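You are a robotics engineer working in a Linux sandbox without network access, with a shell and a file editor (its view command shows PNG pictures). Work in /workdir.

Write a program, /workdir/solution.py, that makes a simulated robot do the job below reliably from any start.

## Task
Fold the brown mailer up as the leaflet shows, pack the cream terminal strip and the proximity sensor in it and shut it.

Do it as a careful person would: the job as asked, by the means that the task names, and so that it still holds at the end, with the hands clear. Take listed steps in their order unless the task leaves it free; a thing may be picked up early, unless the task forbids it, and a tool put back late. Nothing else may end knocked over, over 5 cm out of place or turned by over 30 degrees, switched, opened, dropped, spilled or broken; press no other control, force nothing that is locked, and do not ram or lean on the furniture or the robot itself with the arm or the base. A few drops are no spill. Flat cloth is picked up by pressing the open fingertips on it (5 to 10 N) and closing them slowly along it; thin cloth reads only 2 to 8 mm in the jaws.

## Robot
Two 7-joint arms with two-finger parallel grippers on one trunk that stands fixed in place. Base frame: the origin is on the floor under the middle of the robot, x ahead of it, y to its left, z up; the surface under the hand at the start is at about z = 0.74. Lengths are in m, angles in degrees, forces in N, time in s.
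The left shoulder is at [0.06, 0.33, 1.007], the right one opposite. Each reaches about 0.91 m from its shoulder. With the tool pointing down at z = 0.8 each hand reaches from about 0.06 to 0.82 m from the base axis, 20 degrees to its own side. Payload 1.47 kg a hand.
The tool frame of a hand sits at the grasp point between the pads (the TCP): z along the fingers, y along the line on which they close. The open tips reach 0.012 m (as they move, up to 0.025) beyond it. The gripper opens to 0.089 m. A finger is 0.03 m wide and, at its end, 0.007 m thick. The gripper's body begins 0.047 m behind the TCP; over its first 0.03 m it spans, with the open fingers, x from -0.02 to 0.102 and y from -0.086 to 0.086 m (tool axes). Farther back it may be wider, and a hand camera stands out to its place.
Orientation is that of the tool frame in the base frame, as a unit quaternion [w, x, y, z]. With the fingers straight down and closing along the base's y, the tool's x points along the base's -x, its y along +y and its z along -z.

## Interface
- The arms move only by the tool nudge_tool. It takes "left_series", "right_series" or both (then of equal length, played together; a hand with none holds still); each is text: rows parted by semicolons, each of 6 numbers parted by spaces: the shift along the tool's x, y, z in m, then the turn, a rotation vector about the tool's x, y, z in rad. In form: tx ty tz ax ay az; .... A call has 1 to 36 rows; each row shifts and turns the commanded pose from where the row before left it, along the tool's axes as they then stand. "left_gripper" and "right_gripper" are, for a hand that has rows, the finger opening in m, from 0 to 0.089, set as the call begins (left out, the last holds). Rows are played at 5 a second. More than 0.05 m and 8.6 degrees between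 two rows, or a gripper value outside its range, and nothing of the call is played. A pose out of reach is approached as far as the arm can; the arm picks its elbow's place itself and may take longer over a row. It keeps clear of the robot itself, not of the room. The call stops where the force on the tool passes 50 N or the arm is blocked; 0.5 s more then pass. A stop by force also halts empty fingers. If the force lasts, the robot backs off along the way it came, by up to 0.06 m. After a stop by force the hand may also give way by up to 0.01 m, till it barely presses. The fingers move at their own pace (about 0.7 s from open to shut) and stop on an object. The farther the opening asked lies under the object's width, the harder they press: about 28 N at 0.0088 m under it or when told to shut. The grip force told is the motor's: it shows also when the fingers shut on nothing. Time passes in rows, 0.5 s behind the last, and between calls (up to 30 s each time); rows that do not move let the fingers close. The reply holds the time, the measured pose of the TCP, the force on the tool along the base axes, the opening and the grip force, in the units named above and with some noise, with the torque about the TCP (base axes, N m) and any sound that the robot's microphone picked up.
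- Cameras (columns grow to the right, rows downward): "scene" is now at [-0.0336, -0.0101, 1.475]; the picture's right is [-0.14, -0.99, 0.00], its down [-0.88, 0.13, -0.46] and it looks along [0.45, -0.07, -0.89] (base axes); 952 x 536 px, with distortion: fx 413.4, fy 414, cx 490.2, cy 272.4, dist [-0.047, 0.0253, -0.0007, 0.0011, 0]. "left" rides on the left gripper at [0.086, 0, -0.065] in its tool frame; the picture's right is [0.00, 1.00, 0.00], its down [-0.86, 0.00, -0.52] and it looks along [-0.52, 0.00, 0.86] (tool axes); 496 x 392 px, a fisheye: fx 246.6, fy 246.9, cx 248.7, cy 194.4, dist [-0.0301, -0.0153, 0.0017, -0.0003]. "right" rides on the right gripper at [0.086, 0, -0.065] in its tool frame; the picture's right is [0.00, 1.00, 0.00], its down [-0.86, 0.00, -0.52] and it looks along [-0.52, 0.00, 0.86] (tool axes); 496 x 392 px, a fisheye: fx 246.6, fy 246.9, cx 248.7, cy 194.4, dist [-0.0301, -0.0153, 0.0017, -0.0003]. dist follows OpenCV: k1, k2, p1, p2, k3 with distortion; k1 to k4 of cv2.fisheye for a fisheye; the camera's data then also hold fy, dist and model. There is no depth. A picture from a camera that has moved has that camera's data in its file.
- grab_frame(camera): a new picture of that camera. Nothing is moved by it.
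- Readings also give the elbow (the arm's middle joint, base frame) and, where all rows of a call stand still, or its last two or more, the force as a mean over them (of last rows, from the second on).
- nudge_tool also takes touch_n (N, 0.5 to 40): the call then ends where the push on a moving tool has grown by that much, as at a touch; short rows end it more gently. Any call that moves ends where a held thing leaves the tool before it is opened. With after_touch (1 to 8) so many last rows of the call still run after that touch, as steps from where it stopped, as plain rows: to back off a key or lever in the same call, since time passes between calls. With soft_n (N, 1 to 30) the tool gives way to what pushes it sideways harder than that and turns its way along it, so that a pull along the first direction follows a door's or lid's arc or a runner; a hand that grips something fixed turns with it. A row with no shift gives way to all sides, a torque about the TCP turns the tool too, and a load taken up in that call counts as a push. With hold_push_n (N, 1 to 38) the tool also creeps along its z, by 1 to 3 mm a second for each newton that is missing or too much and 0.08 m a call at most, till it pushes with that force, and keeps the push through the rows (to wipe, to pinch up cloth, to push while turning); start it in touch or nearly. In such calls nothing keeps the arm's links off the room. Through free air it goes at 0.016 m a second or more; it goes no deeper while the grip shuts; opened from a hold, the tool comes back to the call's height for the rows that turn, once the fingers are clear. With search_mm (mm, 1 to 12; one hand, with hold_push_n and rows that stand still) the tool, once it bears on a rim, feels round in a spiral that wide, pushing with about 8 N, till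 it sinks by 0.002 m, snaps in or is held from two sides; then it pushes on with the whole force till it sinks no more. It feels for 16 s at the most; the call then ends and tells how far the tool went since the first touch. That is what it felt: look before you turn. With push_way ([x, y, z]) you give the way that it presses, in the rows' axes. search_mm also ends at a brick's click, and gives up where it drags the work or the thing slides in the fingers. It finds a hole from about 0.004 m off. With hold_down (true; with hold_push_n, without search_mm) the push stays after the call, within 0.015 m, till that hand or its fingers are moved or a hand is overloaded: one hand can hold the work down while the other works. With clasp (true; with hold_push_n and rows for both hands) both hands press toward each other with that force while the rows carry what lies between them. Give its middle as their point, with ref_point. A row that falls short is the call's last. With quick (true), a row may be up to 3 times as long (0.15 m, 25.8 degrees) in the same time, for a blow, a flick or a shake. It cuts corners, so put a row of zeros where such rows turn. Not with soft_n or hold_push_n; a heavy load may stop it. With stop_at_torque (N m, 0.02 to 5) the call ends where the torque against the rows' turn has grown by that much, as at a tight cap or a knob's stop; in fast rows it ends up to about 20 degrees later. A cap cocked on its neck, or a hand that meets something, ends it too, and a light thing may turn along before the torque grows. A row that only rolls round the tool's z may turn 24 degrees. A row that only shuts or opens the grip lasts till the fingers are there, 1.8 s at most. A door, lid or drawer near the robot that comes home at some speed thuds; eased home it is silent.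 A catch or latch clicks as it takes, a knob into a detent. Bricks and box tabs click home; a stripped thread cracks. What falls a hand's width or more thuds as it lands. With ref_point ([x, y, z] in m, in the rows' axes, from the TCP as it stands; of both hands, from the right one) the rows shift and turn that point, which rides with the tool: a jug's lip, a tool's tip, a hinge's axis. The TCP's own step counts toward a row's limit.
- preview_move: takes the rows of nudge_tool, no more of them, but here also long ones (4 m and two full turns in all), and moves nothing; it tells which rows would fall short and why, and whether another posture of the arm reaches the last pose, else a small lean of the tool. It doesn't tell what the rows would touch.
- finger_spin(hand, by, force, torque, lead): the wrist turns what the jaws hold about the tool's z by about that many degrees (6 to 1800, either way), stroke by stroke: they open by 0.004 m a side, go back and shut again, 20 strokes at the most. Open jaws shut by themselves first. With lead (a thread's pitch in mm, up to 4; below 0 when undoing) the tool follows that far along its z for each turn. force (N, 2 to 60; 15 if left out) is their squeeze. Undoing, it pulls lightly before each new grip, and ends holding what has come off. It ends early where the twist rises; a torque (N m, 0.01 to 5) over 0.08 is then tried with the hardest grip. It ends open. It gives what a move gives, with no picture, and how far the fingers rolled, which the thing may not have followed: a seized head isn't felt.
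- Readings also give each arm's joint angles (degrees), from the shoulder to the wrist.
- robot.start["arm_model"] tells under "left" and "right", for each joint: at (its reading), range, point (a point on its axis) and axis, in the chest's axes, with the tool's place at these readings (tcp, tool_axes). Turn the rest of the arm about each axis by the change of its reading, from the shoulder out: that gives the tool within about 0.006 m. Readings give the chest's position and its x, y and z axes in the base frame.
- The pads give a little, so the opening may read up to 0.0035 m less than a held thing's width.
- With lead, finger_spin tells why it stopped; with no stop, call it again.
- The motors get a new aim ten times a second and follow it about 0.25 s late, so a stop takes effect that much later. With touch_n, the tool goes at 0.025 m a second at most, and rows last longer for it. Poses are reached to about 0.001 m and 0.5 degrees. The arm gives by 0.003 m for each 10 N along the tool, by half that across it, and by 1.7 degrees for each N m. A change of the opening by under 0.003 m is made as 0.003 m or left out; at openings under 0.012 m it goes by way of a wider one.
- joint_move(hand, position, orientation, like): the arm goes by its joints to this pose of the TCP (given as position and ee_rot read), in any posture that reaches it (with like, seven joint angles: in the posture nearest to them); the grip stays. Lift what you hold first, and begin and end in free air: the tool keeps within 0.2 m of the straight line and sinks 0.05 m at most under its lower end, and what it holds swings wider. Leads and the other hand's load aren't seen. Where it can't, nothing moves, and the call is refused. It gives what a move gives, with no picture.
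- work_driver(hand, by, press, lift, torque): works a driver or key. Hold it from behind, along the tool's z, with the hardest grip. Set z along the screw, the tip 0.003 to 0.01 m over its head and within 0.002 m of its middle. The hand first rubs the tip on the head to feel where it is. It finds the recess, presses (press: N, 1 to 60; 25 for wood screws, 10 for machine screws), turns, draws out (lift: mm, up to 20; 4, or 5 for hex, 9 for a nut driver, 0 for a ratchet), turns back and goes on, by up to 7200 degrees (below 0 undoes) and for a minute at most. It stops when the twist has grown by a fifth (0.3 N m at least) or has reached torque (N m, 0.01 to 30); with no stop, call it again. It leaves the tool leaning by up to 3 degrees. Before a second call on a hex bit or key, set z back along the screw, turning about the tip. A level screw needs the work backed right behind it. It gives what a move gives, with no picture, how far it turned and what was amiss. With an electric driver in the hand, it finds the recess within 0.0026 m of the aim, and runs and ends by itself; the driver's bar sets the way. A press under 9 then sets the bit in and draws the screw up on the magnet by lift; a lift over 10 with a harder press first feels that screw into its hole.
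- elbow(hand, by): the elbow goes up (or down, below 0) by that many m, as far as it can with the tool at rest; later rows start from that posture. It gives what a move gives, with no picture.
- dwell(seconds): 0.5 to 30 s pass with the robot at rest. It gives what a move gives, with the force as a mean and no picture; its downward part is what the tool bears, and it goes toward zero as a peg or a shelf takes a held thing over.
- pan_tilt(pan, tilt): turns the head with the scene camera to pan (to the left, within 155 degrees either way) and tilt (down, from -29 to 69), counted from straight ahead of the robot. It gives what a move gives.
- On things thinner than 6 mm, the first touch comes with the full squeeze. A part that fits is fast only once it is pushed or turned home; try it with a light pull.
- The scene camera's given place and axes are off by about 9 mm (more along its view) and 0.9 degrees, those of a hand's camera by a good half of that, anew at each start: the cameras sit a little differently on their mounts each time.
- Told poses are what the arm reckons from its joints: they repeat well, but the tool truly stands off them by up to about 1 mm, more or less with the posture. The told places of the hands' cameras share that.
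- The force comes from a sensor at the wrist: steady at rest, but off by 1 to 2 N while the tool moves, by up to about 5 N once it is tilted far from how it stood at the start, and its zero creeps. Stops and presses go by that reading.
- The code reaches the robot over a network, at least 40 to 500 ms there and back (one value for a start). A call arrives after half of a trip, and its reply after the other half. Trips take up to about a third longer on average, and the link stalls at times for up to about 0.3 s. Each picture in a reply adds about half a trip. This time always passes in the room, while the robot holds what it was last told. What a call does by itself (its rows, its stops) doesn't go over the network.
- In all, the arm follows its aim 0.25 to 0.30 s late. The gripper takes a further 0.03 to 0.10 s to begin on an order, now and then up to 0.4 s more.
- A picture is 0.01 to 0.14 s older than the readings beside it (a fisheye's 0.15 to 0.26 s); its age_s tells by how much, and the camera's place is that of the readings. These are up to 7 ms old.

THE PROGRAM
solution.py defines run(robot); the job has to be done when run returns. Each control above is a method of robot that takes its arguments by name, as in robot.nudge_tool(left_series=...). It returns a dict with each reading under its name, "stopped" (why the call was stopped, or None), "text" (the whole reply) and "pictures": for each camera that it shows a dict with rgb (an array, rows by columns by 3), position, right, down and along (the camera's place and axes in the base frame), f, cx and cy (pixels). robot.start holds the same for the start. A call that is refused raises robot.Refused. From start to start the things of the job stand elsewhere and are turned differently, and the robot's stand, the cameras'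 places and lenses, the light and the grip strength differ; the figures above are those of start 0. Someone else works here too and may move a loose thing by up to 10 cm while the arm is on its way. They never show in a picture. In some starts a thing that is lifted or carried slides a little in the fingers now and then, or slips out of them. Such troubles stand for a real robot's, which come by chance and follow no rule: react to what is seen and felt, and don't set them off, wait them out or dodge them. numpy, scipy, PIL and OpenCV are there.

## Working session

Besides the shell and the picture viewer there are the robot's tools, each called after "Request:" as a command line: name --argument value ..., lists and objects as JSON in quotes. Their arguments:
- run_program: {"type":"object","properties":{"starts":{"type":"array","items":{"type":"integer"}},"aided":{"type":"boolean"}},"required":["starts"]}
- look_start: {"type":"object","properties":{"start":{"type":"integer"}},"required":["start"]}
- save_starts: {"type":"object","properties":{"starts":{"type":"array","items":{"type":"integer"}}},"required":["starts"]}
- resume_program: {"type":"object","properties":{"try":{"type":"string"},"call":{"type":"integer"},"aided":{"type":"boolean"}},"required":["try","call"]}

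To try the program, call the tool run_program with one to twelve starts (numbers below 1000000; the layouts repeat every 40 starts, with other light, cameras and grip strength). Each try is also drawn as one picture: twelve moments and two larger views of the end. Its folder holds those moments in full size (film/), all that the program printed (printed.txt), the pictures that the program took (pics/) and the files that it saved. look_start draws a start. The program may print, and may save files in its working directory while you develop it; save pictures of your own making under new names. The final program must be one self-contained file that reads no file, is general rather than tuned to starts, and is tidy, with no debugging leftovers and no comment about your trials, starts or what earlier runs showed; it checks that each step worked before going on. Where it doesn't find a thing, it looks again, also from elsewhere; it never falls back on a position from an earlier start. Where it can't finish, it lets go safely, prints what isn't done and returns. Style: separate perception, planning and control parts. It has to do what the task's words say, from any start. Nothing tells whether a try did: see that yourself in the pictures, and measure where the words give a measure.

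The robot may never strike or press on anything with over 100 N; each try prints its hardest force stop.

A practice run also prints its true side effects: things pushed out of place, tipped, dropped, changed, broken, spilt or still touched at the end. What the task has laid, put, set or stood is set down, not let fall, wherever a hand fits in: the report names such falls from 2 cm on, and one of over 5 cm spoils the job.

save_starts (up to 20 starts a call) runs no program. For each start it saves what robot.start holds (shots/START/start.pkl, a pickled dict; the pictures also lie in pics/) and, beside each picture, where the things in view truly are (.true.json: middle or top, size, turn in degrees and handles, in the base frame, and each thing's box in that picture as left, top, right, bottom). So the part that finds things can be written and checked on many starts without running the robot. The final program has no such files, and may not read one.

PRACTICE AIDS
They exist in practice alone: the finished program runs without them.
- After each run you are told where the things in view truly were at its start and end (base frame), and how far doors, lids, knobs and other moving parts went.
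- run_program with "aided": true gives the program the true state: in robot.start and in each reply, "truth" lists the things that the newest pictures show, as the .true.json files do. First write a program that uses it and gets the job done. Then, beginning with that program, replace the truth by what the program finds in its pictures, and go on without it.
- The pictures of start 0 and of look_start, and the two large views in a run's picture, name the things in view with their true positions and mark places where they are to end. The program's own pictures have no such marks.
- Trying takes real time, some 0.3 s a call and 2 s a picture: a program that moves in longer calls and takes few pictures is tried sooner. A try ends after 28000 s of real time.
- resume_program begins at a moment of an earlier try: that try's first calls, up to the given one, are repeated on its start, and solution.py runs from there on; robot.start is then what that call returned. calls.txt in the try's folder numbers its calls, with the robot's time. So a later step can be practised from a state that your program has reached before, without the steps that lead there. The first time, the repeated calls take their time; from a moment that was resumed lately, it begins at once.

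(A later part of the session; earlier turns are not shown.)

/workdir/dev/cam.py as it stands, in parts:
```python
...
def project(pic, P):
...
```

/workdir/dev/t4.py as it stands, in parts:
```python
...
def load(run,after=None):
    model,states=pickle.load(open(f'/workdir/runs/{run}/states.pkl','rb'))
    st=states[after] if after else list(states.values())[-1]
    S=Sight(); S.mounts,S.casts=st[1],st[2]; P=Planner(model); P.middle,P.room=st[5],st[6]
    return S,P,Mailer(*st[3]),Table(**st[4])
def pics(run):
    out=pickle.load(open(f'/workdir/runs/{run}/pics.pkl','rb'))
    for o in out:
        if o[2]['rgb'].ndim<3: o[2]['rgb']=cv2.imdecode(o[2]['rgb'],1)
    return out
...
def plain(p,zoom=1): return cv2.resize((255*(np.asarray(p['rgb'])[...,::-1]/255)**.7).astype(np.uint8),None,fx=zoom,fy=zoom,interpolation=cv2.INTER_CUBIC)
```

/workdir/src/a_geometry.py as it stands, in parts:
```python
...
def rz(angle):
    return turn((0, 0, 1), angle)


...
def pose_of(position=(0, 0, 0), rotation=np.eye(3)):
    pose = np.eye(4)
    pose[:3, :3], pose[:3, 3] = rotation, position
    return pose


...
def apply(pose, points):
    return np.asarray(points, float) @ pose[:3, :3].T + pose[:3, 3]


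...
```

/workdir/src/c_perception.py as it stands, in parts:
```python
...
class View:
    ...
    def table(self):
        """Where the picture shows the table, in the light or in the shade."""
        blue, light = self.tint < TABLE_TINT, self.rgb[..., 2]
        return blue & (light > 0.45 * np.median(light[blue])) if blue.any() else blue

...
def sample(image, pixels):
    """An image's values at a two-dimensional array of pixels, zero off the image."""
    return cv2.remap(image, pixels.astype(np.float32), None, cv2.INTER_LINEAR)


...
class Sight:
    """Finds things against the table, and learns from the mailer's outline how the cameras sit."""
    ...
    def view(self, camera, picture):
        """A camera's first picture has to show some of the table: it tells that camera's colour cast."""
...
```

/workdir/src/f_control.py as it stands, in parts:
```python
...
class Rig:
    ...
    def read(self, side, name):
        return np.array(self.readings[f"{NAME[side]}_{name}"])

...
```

```bash
cd /workdir; cat > dev/v1.py <<'E'
exec(open('/workdir/dev/t4.py').read())
run=sys.argv[1]; want=[int(a) for a in sys.argv[2:]]
P={o[0]:o for o in pics(run)}
ims=[]
for n in want:
    im=plain(P[n][2]); 
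    if im.shape[1]>500: im=cv2.resize(im,(496,279)); im=cv2.copyMakeBorder(im,0,392-279,0,0,0)
    cv2.putText(im,str(n),(5,20),0,.7,(0,255,255),2); ims.append(im)
while len(ims)%4: ims.append(ims[0]*0)
cv2.imwrite('/tmp/v.png',np.vstack([np.hstack(ims[i:i+4]) for i in range(0,len(ims),4)]))
E
python3 dev/v1.py 047_start13 245 253 265 268 280 288 300 303
```

```text
(no output)
```

View /tmp/v.png

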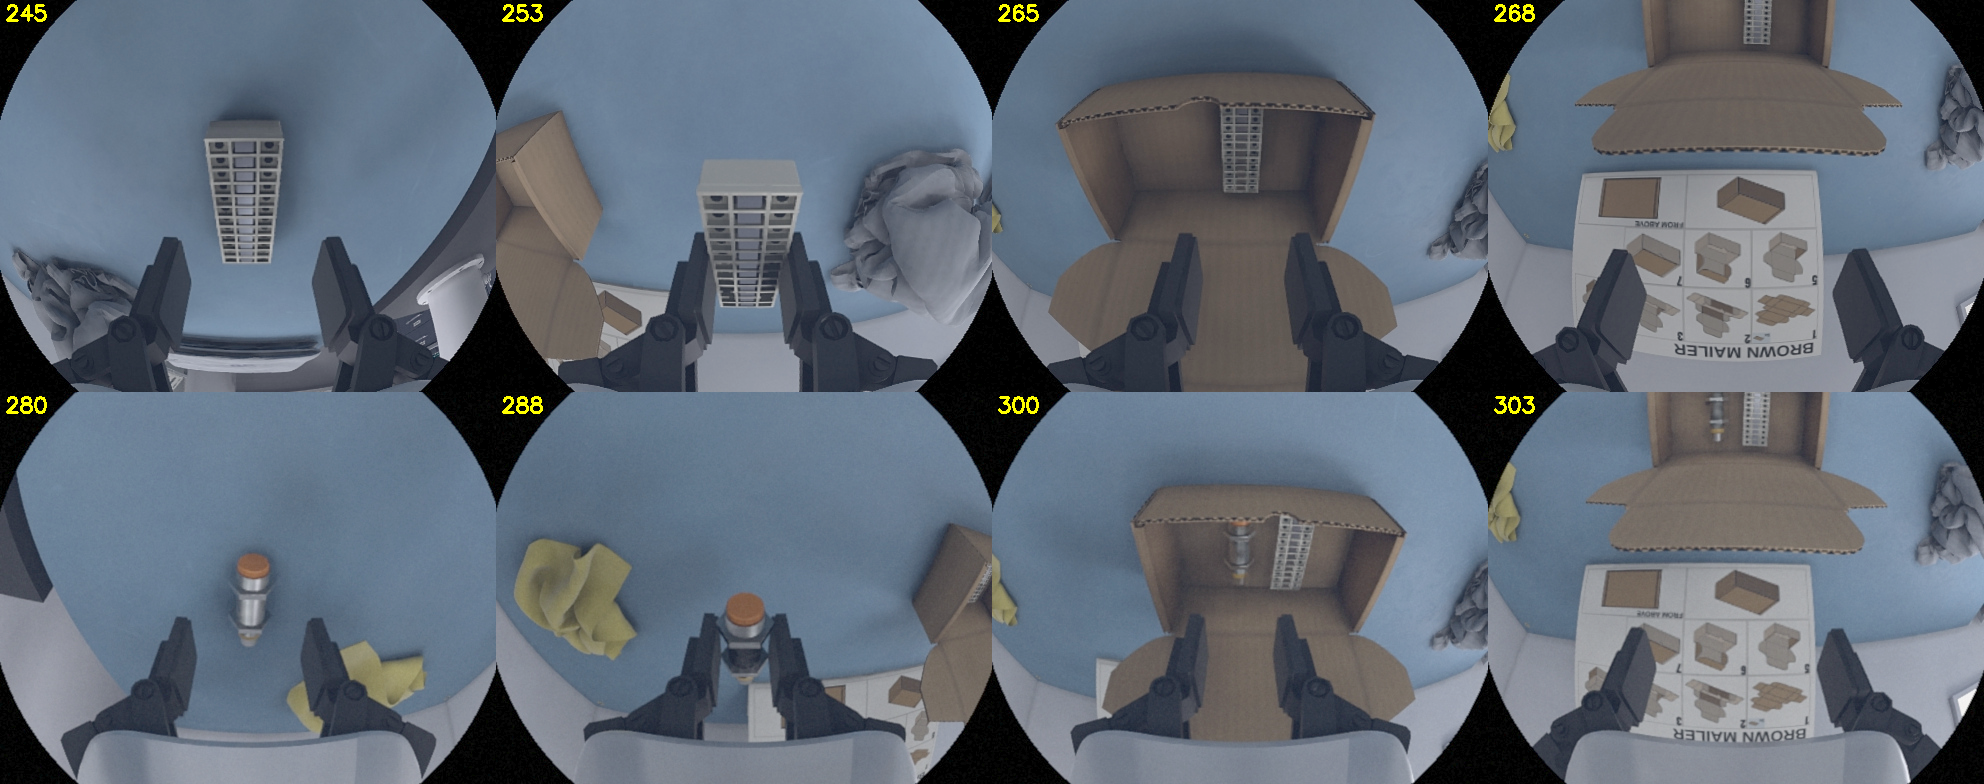

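```bash
cd /workdir; sed -n '/== pack/,$p' runs/047_start6/log.txt | dev/c 190 | tail -42
```

```text
273 683s go_home l p[ 50.5 392.3 308.6] o88.5 f[ 0.7 -0.3 0.8] T(430 12 z0 y7.0 t0) 
274 FIND 431.7 12.5 6.5 moved 0.1 err(1.7 0.5 -0.5) ag 0.96 cpu 0.3 lid=2 T(430 12 z0 y7.0 t0)
 PART proximity sensor score 0.90 at 378 -372 253 err(-0.5 0.5 0.0) local [ -97.7 -376.3]
 PLAN right way 0 cost 1.3 [ 33. -28. -29. 124. -24. 86. -62.] cpu 0.3
276 689s swing r join p[ -77.5 -410. 296. ] o36.0 f[-0.3 0.6 -0.4] T(430 12 z0 y7.0 t0) 
277 690s set_out r p[ -77.2 -409.5 299.1] o58.0 f[-0.5 0.8 -0.1] T(430 12 z0 y7.0 t0) 
278 692s pick_up/hover r p[ -95.4 -370.5 123.7] o58.0 f[-0.5 1. 0.2] T(430 12 z0 y7.0 t0) 
279 694s look r dwel p[ -94.9 -370.5 123.8] o58.0 f[-0.3 0.6 0. ] T(430 12 z0 y7.0 t0) 
 PART proximity sensor score 0.84 at 378 -374 253 err(0.5 -0.5 0.0) local [ -96.9 -377.4]
281 696s pick_up r p[ -95. -371.6 38.9] o58.0 f[ 0.1 0.5 -0.2] T(430 12 z0 y7.0 t0) 
282 697s look r dwel p[ -95.3 -371.7 39. ] o58.0 f[-0.3 0.5 0.1] T(430 12 z0 y7.0 t0) 
284 700s pick_up r p[ -95.1 -371.9 8.9] o58.0 f[-0. 0.5 0.3] T(430 12 z0 y7.0 t0) 
285 701s pick_up r p[ -95.3 -372.5 5.5] o27.5 f[-0. 0.5 -0.1] T(430 12 z0 y7.0 t0) 
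286 703s lay_in r p[ -95.6 -372.7 92.8] o27.5 f[-0.2 0.7 -0.7] T(430 12 z0 y7.0 t0) sensor(377 -373 z100 y-108 t1) 
287 704s look r dwel p[ -95.7 -372.6 92.4] o27.5 f[-0. 0.7 -0.8] T(430 12 z0 y7.0 t0) 
289 706s lay_in r p[ -69.1 -350.9 92.9] o0.0 f[-0.4 0.6 0. ] T(430 12 z0 y7.0 t0) sensor(425 -466 z14 y125 t55) STOP r 7: the held th
290 707s lay_in r p[ -69. -350.9 106.1] o0.0 f[-0.3 0.4 -0.1] T(430 12 z0 y7.0 t0) 
291 712s pack/inspect r p[ 93.2 -0.3 266. ] o87.5 f[-0.7 0.4 0.1] T(430 12 z0 y7.0 t0) 
292 713s look r dwel p[ 92.8 -0.1 266.2] o87.5 f[-0.7 0.4 0.2] T(430 12 z0 y7.0 t0) 
294 716s go_home r p[ -39.1 -380.8 308.7] o87.5 f[-0.2 0.9 0. ] T(430 12 z0 y7.0 t0) 
295 FIND 431.7 12.6 6.6 moved 0.2 err(1.7 0.6 -0.4) ag 0.96 cpu 0.3 lid=2 T(430 12 z0 y7.0 t0)
 PART proximity sensor score 0.52 at 380 -452 180 err(-43.0 15.5 51.0) local [-104.7 -456.1]
 PLAN right way 0 cost 0.4 [ 10. -26. -14. 125. -6. 80. 82.] cpu 0.1
297 724s swing r join p[ -65.9 -382.8 306.7] o87.5 f[-0.3 0.2 -0.1] T(430 12 z0 y7.0 t0) 
298 725s set_out r p[ -65.7 -382.7 307.1] o87.5 f[-0.4 0.2 -0.2] T(430 12 z0 y7.0 t0) 
299 727s find_part/view 330 r p[ 0.8 -329.6 270.3] o87.5 f[-0.3 0.3 0.2] T(430 12 z0 y7.0 t0) 
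300 728s look r dwel p[ 0.5 -329.7 270.3] o87.5 f[-0.4 0.1 0. ] T(430 12 z0 y7.0 t0) 
 PART proximity sensor score 0.60 at 390 -425 126 err(-32.7 43.2 -3.0) local [ -91.3 -429.8]
302 731s find_part/view 200 r p[ 0.2 -199.5 270.4] o87.5 f[-0.2 0.5 0.1] T(430 12 z0 y7.0 t0) 
303 732s look r dwel p[ 0.2 -199.6 270.4] o87.5 f[-0.5 0.4 -0.1] T(430 12 z0 y7.0 t0) 
 PART proximity sensor score 0.46 at 177 -466 34 err(-246.2 2.4 85.5) local [-308.1 -445.8]
305 735s go_home r p[ -67.1 -381.8 307.9] o88.0 f[-0.3 0.3 0.5] T(430 12 z0 y7.0 t0) 
 PLAN left way 0 cost 0.4 [ 33. -30. -35. 124. -17. 82. 101.] cpu 0.1
306 740s swing l join p[ 23.3 392.1 307.8] o88.5 f[0.4 0.4 0.1] T(430 12 z0 y7.0 t0) 
307 741s set_out l p[ 23.2 392.1 308. ] o88.5 f[ 0.4 0.4 -0.1] T(430 12 z0 y7.0 t0) 
308 742s find_part/view 330 l p[ -0.6 329.8 269.4] o88.5 f[0.5 0. 0.1] T(430 12 z0 y7.0 t0) 
309 744s look l dwel p[ -0.4 330.2 269.6] o88.5 f[0.4 0.1 0. ] T(430 12 z0 y7.0 t0) 
 PART proximity sensor score 0.39 at 189 496 90 err(-233.7 964.1 -39.0) local [-185.4 508.1]
311 747s find_part/view 200 l p[ -0.1 199.6 270.7] o88.5 f[ 0.4 0.5 -0.3] T(430 12 z0 y7.0 t0) 
312 748s look l dwel p[ -0.2 200.2 270.7] o88.5 f[0.6 0.4 0. ] T(430 12 z0 y7.0 t0) 
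 PART proximity sensor score 0.47 at 699 497 204 err(275.7 964.9 75.5) local [320.7 450.5]
314 752s go_home l p[ 23.1 391.4 307.6] o88.5 f[0.3 0.3 0. ] T(430 12 z0 y7.0 t0) 
```

```bash
cd /workdir; sed -n '/== pack/,$p' runs/047_start16/log.txt | dev/c 190 | tail -8; python3 - <<'E'
import json,glob
for s in (0,6,16):
    t=json.load(open(glob.glob(f'/workdir/shots/{s}/pics/*scene.true.json')[0]))
    t=t if isinstance(t,list) else t.get('things',t)
    for o in t:
        if 'mailer ' not in o['name']: print(s,{k:v for k,v in o.items() if k not in('box',)})
E
```

```text
257 626s lay_in/leave l p[-11. 23.4 119.3] o38.7 f[1.7 0.3 0.2] T(492 -1 z0 y0.0 t0) 
258 627s look l dwel p[-11.2 23.3 118.9] o38.7 f[1.7 0.4 0.2] T(492 -1 z0 y0.0 t0) 
260 630s pack/inspect l p[ 92.4 1.3 266.5] o88.4 f[1.4 0.2 0.4] T(492 -1 z0 y0.0 t0) 
261 631s look l dwel p[ 92.6 1.6 266.4] o88.4 f[1.5 0.5 0.2] T(492 -1 z0 y0.0 t0) 
263 634s go_home l p[-58.5 390.9 307.2] o88.4 f[1.4 0.2 0. ] T(492 -1 z0 y0.0 t0) 
264 FIND 491.5 -1.9 -0.6 moved 0.1 err(-0.5 -0.9 -0.6) ag 1.00 cpu 0.3 lid=3 T(492 -1 z0 y0.0 t0)
 PART proximity sensor score 0.82 at 622 -268 292 err(-1.5 3.5 2.5) local [ 133.8 -264.2]
 PLAN right way 0 cost 36.8 [-110. -65. 52. 116. 50. 120. 8.] cpu 0.2
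0 {'name': 'brown mailer', 'centre': [0.33, 0.032, 0.741], 'size': [0.186, 0.113, 0.003], 'yaw': -77.0, 'tilt': 0, 'foot_top_z': [0.74, 0.743]}
0 {'name': 'cream terminal strip', 'centre': [0.364, 0.309, 0.748], 'size': [0.088, 0.03, 0.016], 'yaw': 150.0, 'tilt': 0, 'foot_top_z': [0.74, 0.756]}
0 {'name': 'proximity sensor', 'centre': [0.378, -0.31, 0.752], 'size': [0.071, 0.028, 0.024], 'yaw': -98.0, 'tilt': 0, 'foot_top_z': [0.74, 0.764]}
6 {'name': 'brown mailer', 'centre': [0.385, -0.051, 0.741], 'size': [0.186, 0.113, 0.003], 'yaw': -93.0, 'tilt': 0, 'foot_top_z': [0.74, 0.743]}
6 {'name': 'cream terminal strip', 'centre': [0.385, 0.306, 0.748], 'size': [0.088, 0.03, 0.016], 'yaw': -76.0, 'tilt': 0, 'foot_top_z': [0.74, 0.756]}
6 {'name': 'proximity sensor', 'centre': [0.378, -0.373, 0.752], 'size': [0.071, 0.028, 0.024], 'yaw': -107.0, 'tilt': 0, 'foot_top_z': [0.74, 0.764]}
16 {'name': 'brown mailer', 'centre': [0.595, 0.032, 0.741], 'size': [0.186, 0.113, 0.003], 'yaw': -72.0, 'tilt': 0, 'foot_top_z': [0.74, 0.743]}
16 {'name': 'cream terminal strip', 'centre': [0.627, 0.361, 0.748], 'size': [0.088, 0.03, 0.016], 'yaw': 45.0, 'tilt': 0, 'foot_top_z': [0.74, 0.756]}
16 {'name': 'proximity sensor', 'centre': [0.624, -0.271, 0.752], 'size': [0.071, 0.028, 0.024], 'yaw': -71.0, 'tilt': 0, 'foot_top_z': [0.74, 0.764]}
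```

```bash
cd /workdir; python3 dev/v1.py 047_start6 283 288 301 304; python3 - <<'E'
exec(open('/workdir/dev/t4.py').read())
P={o[0]:o for o in pics('047_start6')}
a=cv2.imread('/tmp/v.png'); s=plain(P[296][2],2)[:, :1984]
s=cv2.copyMakeBorder(s,0,0,0,1984-s.shape[1],0)
cv2.imwrite('/tmp/v.png',np.vstack([a,s[200:900]]))
print(P[296][3]['proximity sensor'],P[301][3]['proximity sensor'])
E
```

```text
{'name': 'proximity sensor', 'centre': [0.423, -0.468, 0.753], 'size': [0.071, 0.028, 0.024], 'yaw': 129.0, 'tilt': 60, 'foot_top_z': [0.732, 0.773]} {'name': 'proximity sensor', 'centre': [0.423, -0.468, 0.753], 'size': [0.071, 0.028, 0.024], 'yaw': 129.0, 'tilt': 60, 'foot_top_z': [0.732, 0.773]}
```

View /tmp/v.png

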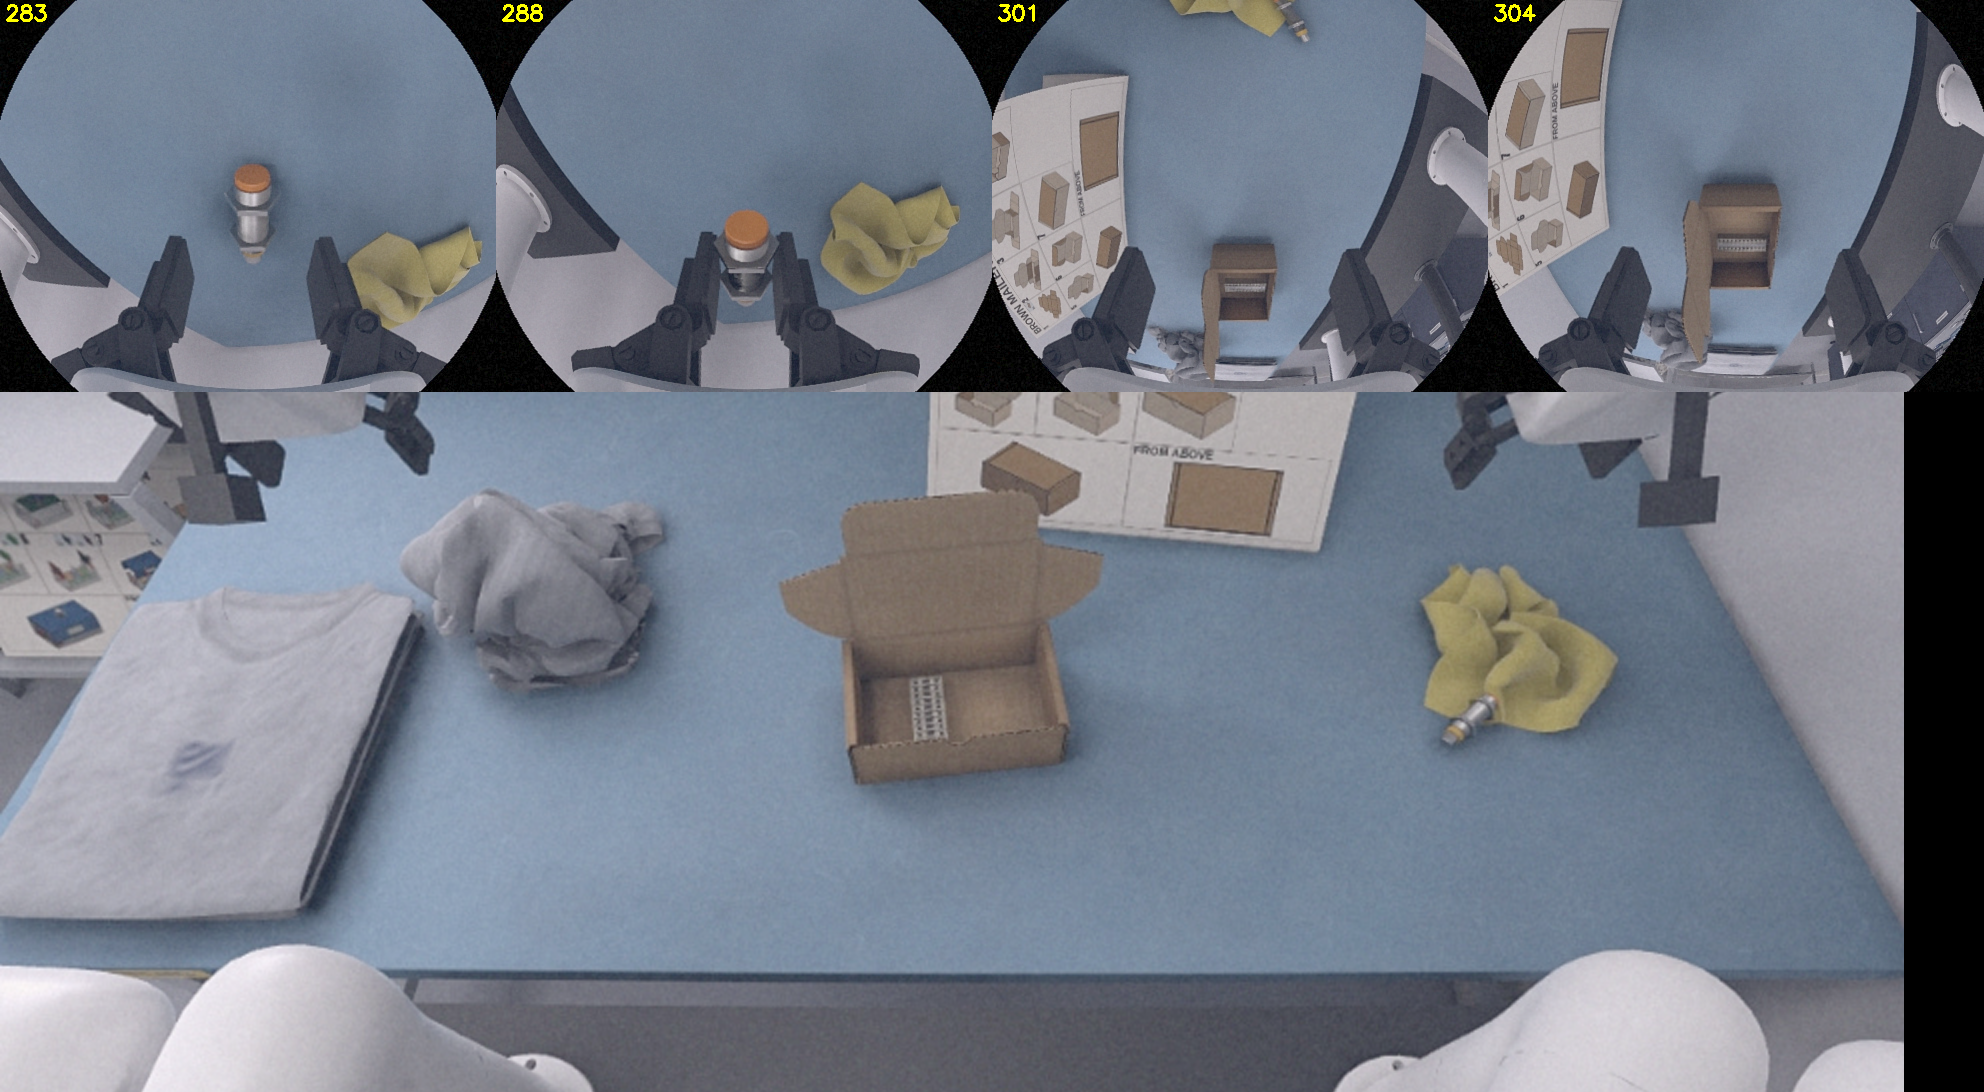

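```bash
cd /workdir; cat dev/t1.py | head -30; ls runs/*/pics.pkl | wc -l; cat > dev/p1.py <<'E'
exec(open('/workdir/dev/t4.py').read())
import os
# collect all pictures that have a part in truth with calibrated mounts
data=[]
for f in sorted(glob.glob('/workdir/runs/04[3-9]_*/pics.pkl')):
    run=f.split('/')[-2]
    try: S,_,_,_=load(run)
    except Exception as e: print(run,e); continue
    for n,c,p,t,m,w,h in pics(run) if len(pickle.load(open(f,'rb'))[0])==7 else []:
        if m is not None and any(k in w for k in ('pack','pick','lay','part','look','find')): data.append((run,n,c,w))
import collections
print(collections.Counter((r) for r,n,c,w in data)); print(collections.Counter((c,w) for r,n,c,w in data))
E
python3 dev/p1.py
```

```text
import pickle,json,glob,time
exec(''.join(open('/workdir/src/'+f).read() for f in ('a_geometry.py','b_mailer.py','c_perception.py')))
np.set_printoptions(suppress=True,precision=2,linewidth=200)
def truth(n):
    T={}
    for f in glob.glob(f'/workdir/shots/{n}/pics/*.true.json'):
        d=json.load(open(f))
        for t in (d if isinstance(d,list) else d.get('things',d)): T[t['name']]=t
    return T
def overlay(S,view,m,zoom=2):
    im=cv2.resize((255*(view.rgb[...,::-1]/255)**.7).astype(np.uint8),None,fx=zoom,fy=zoom,interpolation=cv2.INTER_CUBIC)
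    nums,hits,nor=S.match_outline(view,m,3)
    for rim in m.rims((1.5,)):
        cv2.polylines(im,[np.round(16*(zoom*(view.project(rim,S.mounts[view.camera])+.5)-.5)).astype(np.int32)],True,(0,255,255),1,cv2.LINE_AA,4)
    for h in hits: cv2.circle(im,tuple(np.round(zoom*(h+.5)-.5).astype(int).tolist()),1,(0,0,255),-1)
    return im
15
Counter({'047_start25': 59, '047_start20': 58, '047_start13': 56, '047_start6': 51, '047_start16': 40, '047_start8': 24})
Counter({('scene', 'look'): 165, ('left', 'look'): 67, ('right', 'look'): 56})
```

```bash
cd /workdir; cat > dev/p1.py <<'E'
exec(open('/workdir/dev/t4.py').read())
def truth(n):
    T={}
    for f in glob.glob(f'/workdir/shots/{n}/pics/*.true.json'):
        d=json.load(open(f))
        for t in (d if isinstance(d,list) else d.get('things',d)): T[t['name']]=t
    return T
data=[]
for f in sorted(glob.glob('/workdir/runs/04[7-9]_*/pics.pkl')+glob.glob('/workdir/runs/0[5-9]?_*/pics.pkl')):
    run=f.split('/')[-2]
    model,states=pickle.load(open(f'/workdir/runs/{run}/states.pkl','rb'))
    if 'fold_sides' not in states: continue
    S,_,_,_=load(run); lo=states['fold_sides'][0]; hi=states['pack'][0] if 'pack' in states else 9999
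    first={}
    for n,c,p,t,m,w,h in pics(run):
        first.setdefault(c,p)
        if lo<n<=hi+3: data.append(dict(run=run,n=n,cam=c,pic=p,truth=t,mailer=m,hands=h,mounts=S.mounts,first=first[c]))
for s in range(40):
    st=pickle.load(open(f'/workdir/shots/{s}/start.pkl','rb')); T=truth(s); m=T['brown mailer']
    data.append(dict(run=f'shot{s}',n=0,cam='scene',pic=st['pictures']['scene'],first=st['pictures']['scene'],truth=T,mailer=(1000*m['centre'][0],1000*m['centre'][1],(m['yaw']+180)%180-90,{}),hands=None,mounts=Sight().mounts))
pickle.dump(data,open('/tmp/parts.pkl','wb')); print(len(data))
E
python3 dev/p1.py
cat > dev/p2.py <<'E'
exec(open('/workdir/dev/t4.py').read())
data=pickle.load(open('/tmp/parts.pkl','rb'))
rows=[]
for d in data:
    S=Sight(); S.mounts=d['mounts']; S.view(d['cam'],d['first']); v=S.view(d['cam'],d['pic'])
    t=d['truth'].get('proximity sensor')
    if not t or t['centre'][2]>.76 or d['run'].startswith('shot'): continue
    fr=pose_of(1000*np.array(t['centre']),rz(t['yaw']))
    x,y=np.mgrid[-55:56,-28:29]; px=v.project(apply(fr,np.dstack([x,y,0*x+5])),S.mounts[d['cam']])
    c=px[55,28]
    if not(10<c[0]<v.rgb.shape[1]-10 and 10<c[1]<v.rgb.shape[0]-10): continue
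    if d['cam']!='scene' and np.linalg.norm(v.told[:3,3]-fr[:3,3])>420: continue
    red=(v.rgb[...,0]-v.rgb[...,1])/(v.rgb.sum(axis=2)+12); red-=np.median(red[v.table()])
    g=lambda a,s:np.repeat(np.clip(60+a*s,0,255)[...,None],3,2).astype(np.uint8)
    rgb=(255*(sample(v.rgb,px)[...,::-1]/255)**.7).astype(np.uint8)
    rows.append(np.vstack([rgb,g(sample(v.tint,px),400),g(sample(red,px),600)]))
    T,R=sample(v.tint,px),sample(red,px)
    print(d['run'],d['n'],d['cam'],'tint',[round(float(T[55+a:55+b,24:33].mean()),2) for a,b in((-34,-29),(-20,10),(20,25),(28,34),(45,55))],'red',[round(float(R[55+a:55+b,24:33].mean()),2) for a,b in((-34,-29),(-20,10),(20,25),(28,34),(45,55))]) if len(rows)%3==0 else 0
while len(rows)%30: rows.append(rows[0]*0)
cv2.imwrite('/tmp/v.png',np.vstack([np.hstack(rows[i:i+30]) for i in range(0,len(rows),30)]))
E
python3 dev/p2.py
```

```text
149
047_start13 254 scene tint [0.24, 0.12, 0.2, 0.09, -0.0] red [0.14, 0.06, 0.08, 0.04, -0.0]
047_start13 277 right tint [0.42, 0.13, 0.19, 0.15, -0.0] red [0.24, 0.06, 0.08, 0.07, -0.0]
047_start13 303 right tint [0.02, 0.13, 0.3, 0.16, 0.2] red [0.01, 0.06, 0.12, 0.08, 0.1]
047_start16 230 scene tint [0.21, 0.12, 0.17, 0.09, 0.01] red [0.11, 0.05, 0.07, 0.04, 0.0]
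047_start16 254 left tint [0.21, 0.22, 0.22, 0.22, 0.22] red [0.09, 0.1, 0.09, 0.09, 0.1]
047_start20 234 scene tint [0.21, 0.11, 0.21, 0.08, -0.0] red [0.12, 0.06, 0.09, 0.04, -0.01]
047_start20 269 scene tint [0.21, 0.11, 0.21, 0.08, -0.0] red [0.12, 0.06, 0.09, 0.04, -0.0]
047_start20 279 right tint [0.35, 0.11, 0.12, 0.13, 0.01] red [0.21, 0.06, 0.06, 0.07, 0.01]
047_start20 291 right tint [0.38, 0.13, 0.25, 0.11, 0.0] red [0.21, 0.06, 0.1, 0.06, -0.0]
047_start20 317 right tint [0.15, 0.14, 0.29, 0.15, 0.21] red [0.08, 0.07, 0.12, 0.07, 0.11]
047_start25 229 scene tint [0.25, 0.12, 0.23, 0.1, 0.01] red [0.15, 0.06, 0.1, 0.05, -0.0]
047_start25 265 scene tint [0.26, 0.12, 0.22, 0.1, 0.01] red [0.15, 0.06, 0.1, 0.05, -0.0]
047_start25 294 right tint [0.33, 0.14, 0.28, 0.18, 0.17] red [0.2, 0.07, 0.12, 0.1, 0.1]
047_start6 240 scene tint [0.26, 0.12, 0.26, 0.1, 0.0] red [0.15, 0.06, 0.1, 0.05, -0.0]
047_start6 274 scene tint [0.26, 0.12, 0.26, 0.1, -0.0] red [0.15, 0.06, 0.1, 0.04, -0.01]
047_start6 283 right tint [0.43, 0.12, 0.14, 0.16, 0.0] red [0.25, 0.06, 0.07, 0.08, 0.0]
047_start6 301 right tint [0.04, 0.11, 0.31, 0.11, 0.01] red [0.02, 0.05, 0.12, 0.05, -0.0]
```

View /tmp/v.png

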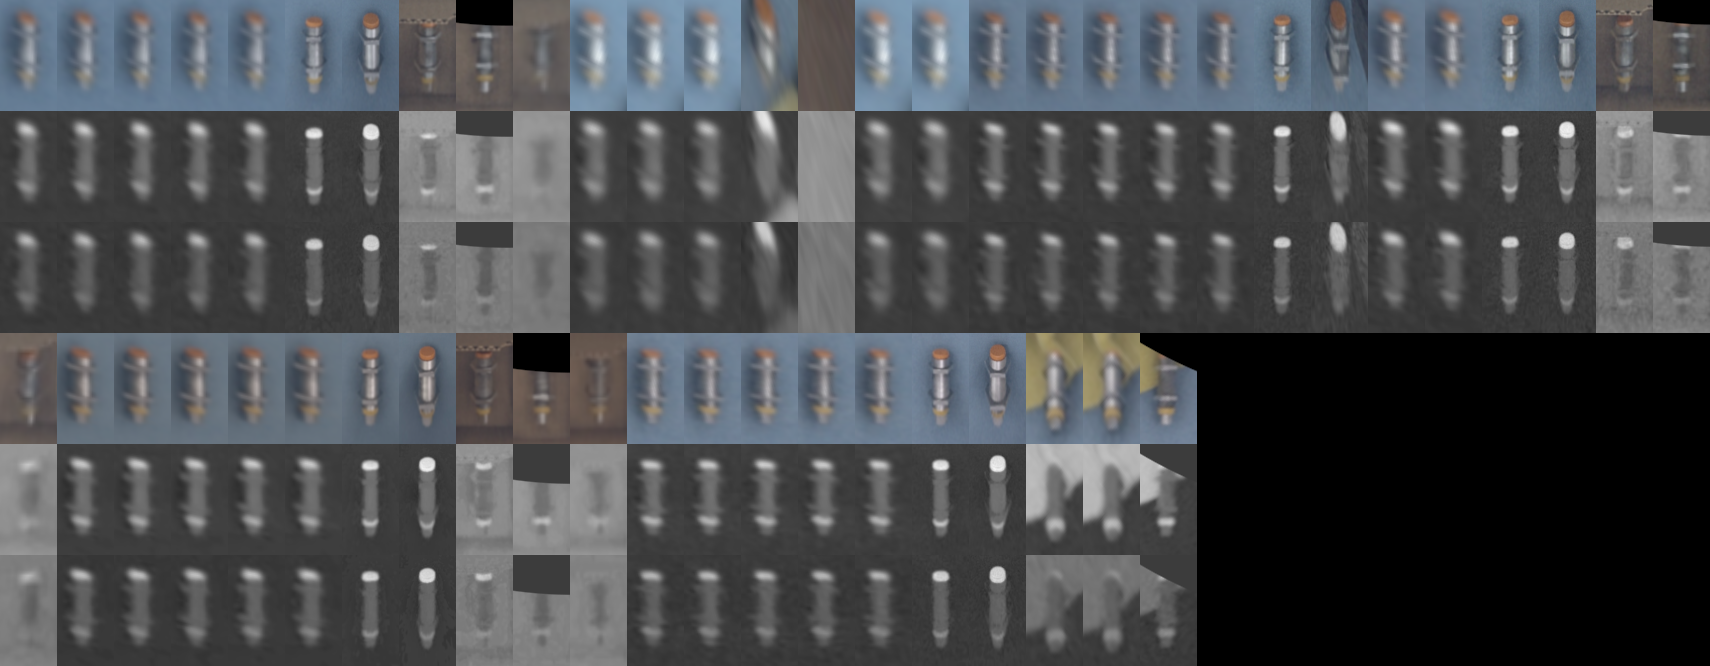

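```bash
cd /workdir; sed -n '/== fold_flaps/,$p' runs/045_start30/log.txt | dev/c 170 | grep -v "swing\|PLAN\|go_home\|set_out"
```

```text
== fold_flaps ()
270 FIND 471.3 -78.6 -2.1 moved 0.1 err(1.3 0.4 -0.1) ag 1.00 cpu 0.3 lid=5 T(470 -79 z0 y-2.0 t0)
273 653s approach r p[ 52.2 -131.7 217.7] o44.5 f[0.3 1. 0.9] T(470 -79 z0 y-2.0 t0) 
274 FIND 471.3 -78.6 -2.0 moved 0.1 err(1.3 0.4 -0.0) ag 1.00 cpu 0.3 lid=5 T(470 -79 z0 y-2.0 t0)
275 655s approach/approach r p[ 51.8 -51.5 218.1] o44.5 f[0.6 1. 0.9] T(470 -79 z0 y-2.0 t0) 
276 657s pinch r p[ 51.6 -50.2 217.9] o3.1 f[0.6 1.3 1.1] T(470 -79 z0 y-2.0 t0) 
277 657s pinch/set r p[ 56.3 -50.1 218.1] o3.1 f[0.3 0.6 3.7] T(470 -79 z0 y-2.0 t0) tuck=0 
278 FIND 471.3 -78.7 -2.1 moved 0.1 err(1.3 0.3 -0.1) ag 1.00 cpu 0.3 lid=1 T(470 -79 z0 y-2.0 t0)
281 665s fold_wing l p[107.7 162.8 133. ] o56.6 f[-1.2 0.4 0.7] T(470 -79 z1 y-2.0 t0) 
282 673s fold_wing/bend l p[ 52.8 58.4 122.5] o56.9 f[-2. 2. 1.] T(469 -81 z1 y-1.0 t0) lid=-1 lw=130 
283 674s fold_wing l p[ 50.2 48.9 121.9] o35.9 f[-2.5 1.4 0.3] T(470 -80 z1 y-2.0 t0) lw=145 
284 675s fold_wing l p[ 51.5 47.9 122.2] o19.9 f[-2.7 0.6 1. ] T(471 -80 z1 y-2.0 t0) lw=157 
285 677s fold_wing l p[ 55. 48.7 121.4] o7.4 f[-1.7 0.9 0.9] T(471 -80 z0 y-2.0 t0) lw=172 
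286 684s fold_flaps/bend r p[ 19.6 -51.1 151.8] o3.1 f[1.2 0.5 2. ] T(472 -80 z0 y-2.0 t0) rw=-7 tuck=121 
287 696s fold_flaps r dwel p[ 19.5 -51.2 151.8] o3.1 f[1.4 1.1 2. ] T(472 -80 z0 y-2.0 t0) 
288 699s fold_flaps/ease r p[ 14.8 -50.9 186.7] o3.1 f[1.2 1. 0.9] T(471 -80 z1 y-2.0 t0) rw=-1 tuck=74 
289 701s let_go r p[ 14.5 -50.5 186.8] o30.0 f[-0. 1.3 1. ] T(472 -81 z1 y-2.0 t0) tuck=72 
290 703s let_go/leave r p[ 14.4 -138.7 186.6] o30.0 f[-0.1 1. 1.1] T(472 -81 z0 y-2.0 t0) 
294 712s fold_wing r p[ 107.6 -162. 133.3] o56.2 f[0.2 0.9 0.8] T(472 -81 z1 y-1.0 t0) 
295 720s fold_wing/bend r p[ 52.9 -57.9 123.3] o56.2 f[-0.1 -0.3 1.1] T(471 -80 z1 y-2.0 t0) rw=131 
296 721s fold_wing r p[ 49.3 -49.6 122.6] o36.3 f[-0.5 -0.4 0.9] T(473 -81 z1 y-1.0 t0) rw=143 strip(475 -58 z11 y179 t0) 
297 722s fold_wing r p[ 51.2 -49.3 123.5] o19.5 f[-0.5 1.5 1. ] T(472 -82 z1 y-1.0 t0) rw=156 
298 723s fold_wing r p[ 54.2 -49.4 123.2] o8.2 f[1.7 0.9 1.1] T(471 -81 z1 y-2.0 t0) rw=172 
299 725s let_go l p[ 55.4 48.5 121.4] o24.6 f[-1.6 1.1 0.8] T(471 -81 z0 y-2.0 t0) lw=159 
300 727s let_go/leave l p[ 55.1 160.1 145.7] o24.6 f[-1. 0.4 0.7] T(471 -80 z1 y-3.0 t0) lw=104 
304 735s approach l p[-33.2 86.7 130.1] o0.0 f[-0.3 0.2 0.4] T(471 -80 z1 y-3.0 t0) 
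305 FIND 473.0 -79.5 -3.1 moved 4.1 err(2.0 0.5 -0.1) ag 1.00 cpu 0.3 lid=2 T(471 -80 z1 y-3.0 t0)
306 737s approach/approach l p[-33.3 86.7 82.6] o0.0 f[-0.6 0.3 0.7] T(472 -80 z0 y-3.0 t0) 
307 739s hold_down/touch l p[-32.9 87.1 69.7] o0.0 f[-1.1 1. 2. ] T(472 -80 z1 y-3.0 t0) STOP r 8
308 741s hold_down l p[-33. 86. 68.5] o0.0 f[-4.8 3. 11.9] T(472 -80 z1 y-3.0 t0) 
309 FIND 473.2 -79.7 -3.3 moved 0.5 err(1.2 0.3 -0.3) ag 1.00 cpu 0.3 lid=2 T(472 -80 z1 y-3.0 t0)
310 743s let_go r p[ 53.4 -47.6 122.7] o24.2 f[-0.7 0.6 0.8] T(472 -80 z0 y-3.0 t0) rw=157 
311 746s let_go/leave r p[ 56.5 -158. 145.8] o23.8 f[0.3 1.1 0.7] T(472 -80 z0 y-3.0 t0) rw=104 
== done fold_flaps call 312 T(472 -80 z0 y-3.0 t0) F=90 B=90 lfe=90 rfe=90 lbe=90 rbe=90 lo=90 ro=90 lt=86 rt=87 li=93 ri=92 lw=104 rw=104 tuck=72
== shut ()
313 FIND 474.0 -79.7 -3.1 moved 1.0 err(2.0 0.3 -0.1) ag 1.00 cpu 0.3 lid=0 T(472 -80 z0 y-3.0 t0)
316 759s shut/approach r p[ 48.9 -24.9 199. ] o49.5 f[-0. 0.3 -0.3] T(472 -80 z0 y-3.0 t0) 
317 762s shut/bend r p[ 37.2 -24.9 149.5] o49.9 f[-0.9 0.6 2.1] T(472 -80 z0 y-3.0 t0) lid=2 tuck=113 
318 769s shut/lower r p[-28.3 -25.5 80.3] o50.3 f[0.1 0.3 3.1] T(472 -80 z0 y-3.0 t0) lid=64 tuck=115 
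319 769s shut l p[-33.9 86.5 77.9] o0.0 f[-0.5 0.2 0.7] T(472 -80 z0 y-3.0 t0) 
320 772s shut/approach l p[-18.6 50.9 117.1] o0.0 f[-0.5 0.3 1. ] T(472 -80 z0 y-3.0 t0) 
321 775s shut/touch l p[-25.5 50.2 103.5] o0.0 f[-0.4 0.1 1.1] T(472 -80 z0 y-3.0 t0) STOP r 9
322 776s shut/free r p[-37.6 -26. 85.5] o62.0 f[0.5 0.4 1.7] T(464 -80 z0 y-3.0 t0) F=88 lid=62 tuck=110 strip(467 -58 z11 y176 t0) sensor(470 -
323 777s let_go/leave r p[-77.1 -45.9 156.9] o62.0 f[-0. 0.4 -0.1] T(463 -80 z0 y-3.0 t0) tuck=104 
325 785s shut/press l p[-37.2 50.6 68.8] o0.0 f[-0.1 0.2 3. ] T(459 -78 z0 y-2.0 t0) lid=88 tuck=91 strip(462 -56 z11 y178 t0) sensor(466 -105 
326 798s shut l dwel p[-37.2 50.7 68.7] o0.0 f[-0.4 -0. 1.6] T(459 -78 z0 y-2.0 t0) 
327 799s let_go/leave l p[-38.7 50.5 117.2] o0.0 f[-0.7 0.4 0.5] T(459 -78 z0 y-2.0 t0) 
330 803s look l dwel p[-83.7 319.6 297.3] o0.0 f[-0.6 0.3 0.5] T(459 -78 z0 y-2.0 t0) 
331 FIND 459.0 -78.0 -1.0 moved 19.2 err(0.0 0.0 1.0) ag 1.00 cpu 0.3 lid=92 T(459 -78 z0 y-2.0 t0)
== done shut call 331 T(459 -78 z0 y-2.0 t0) F=89 B=91 lfe=90 rfe=90 lbe=90 rbe=90 lo=90 ro=90 lt=86 rt=87 li=93 ri=92 lid=88 lw=103 rw=103 tuck=91
```

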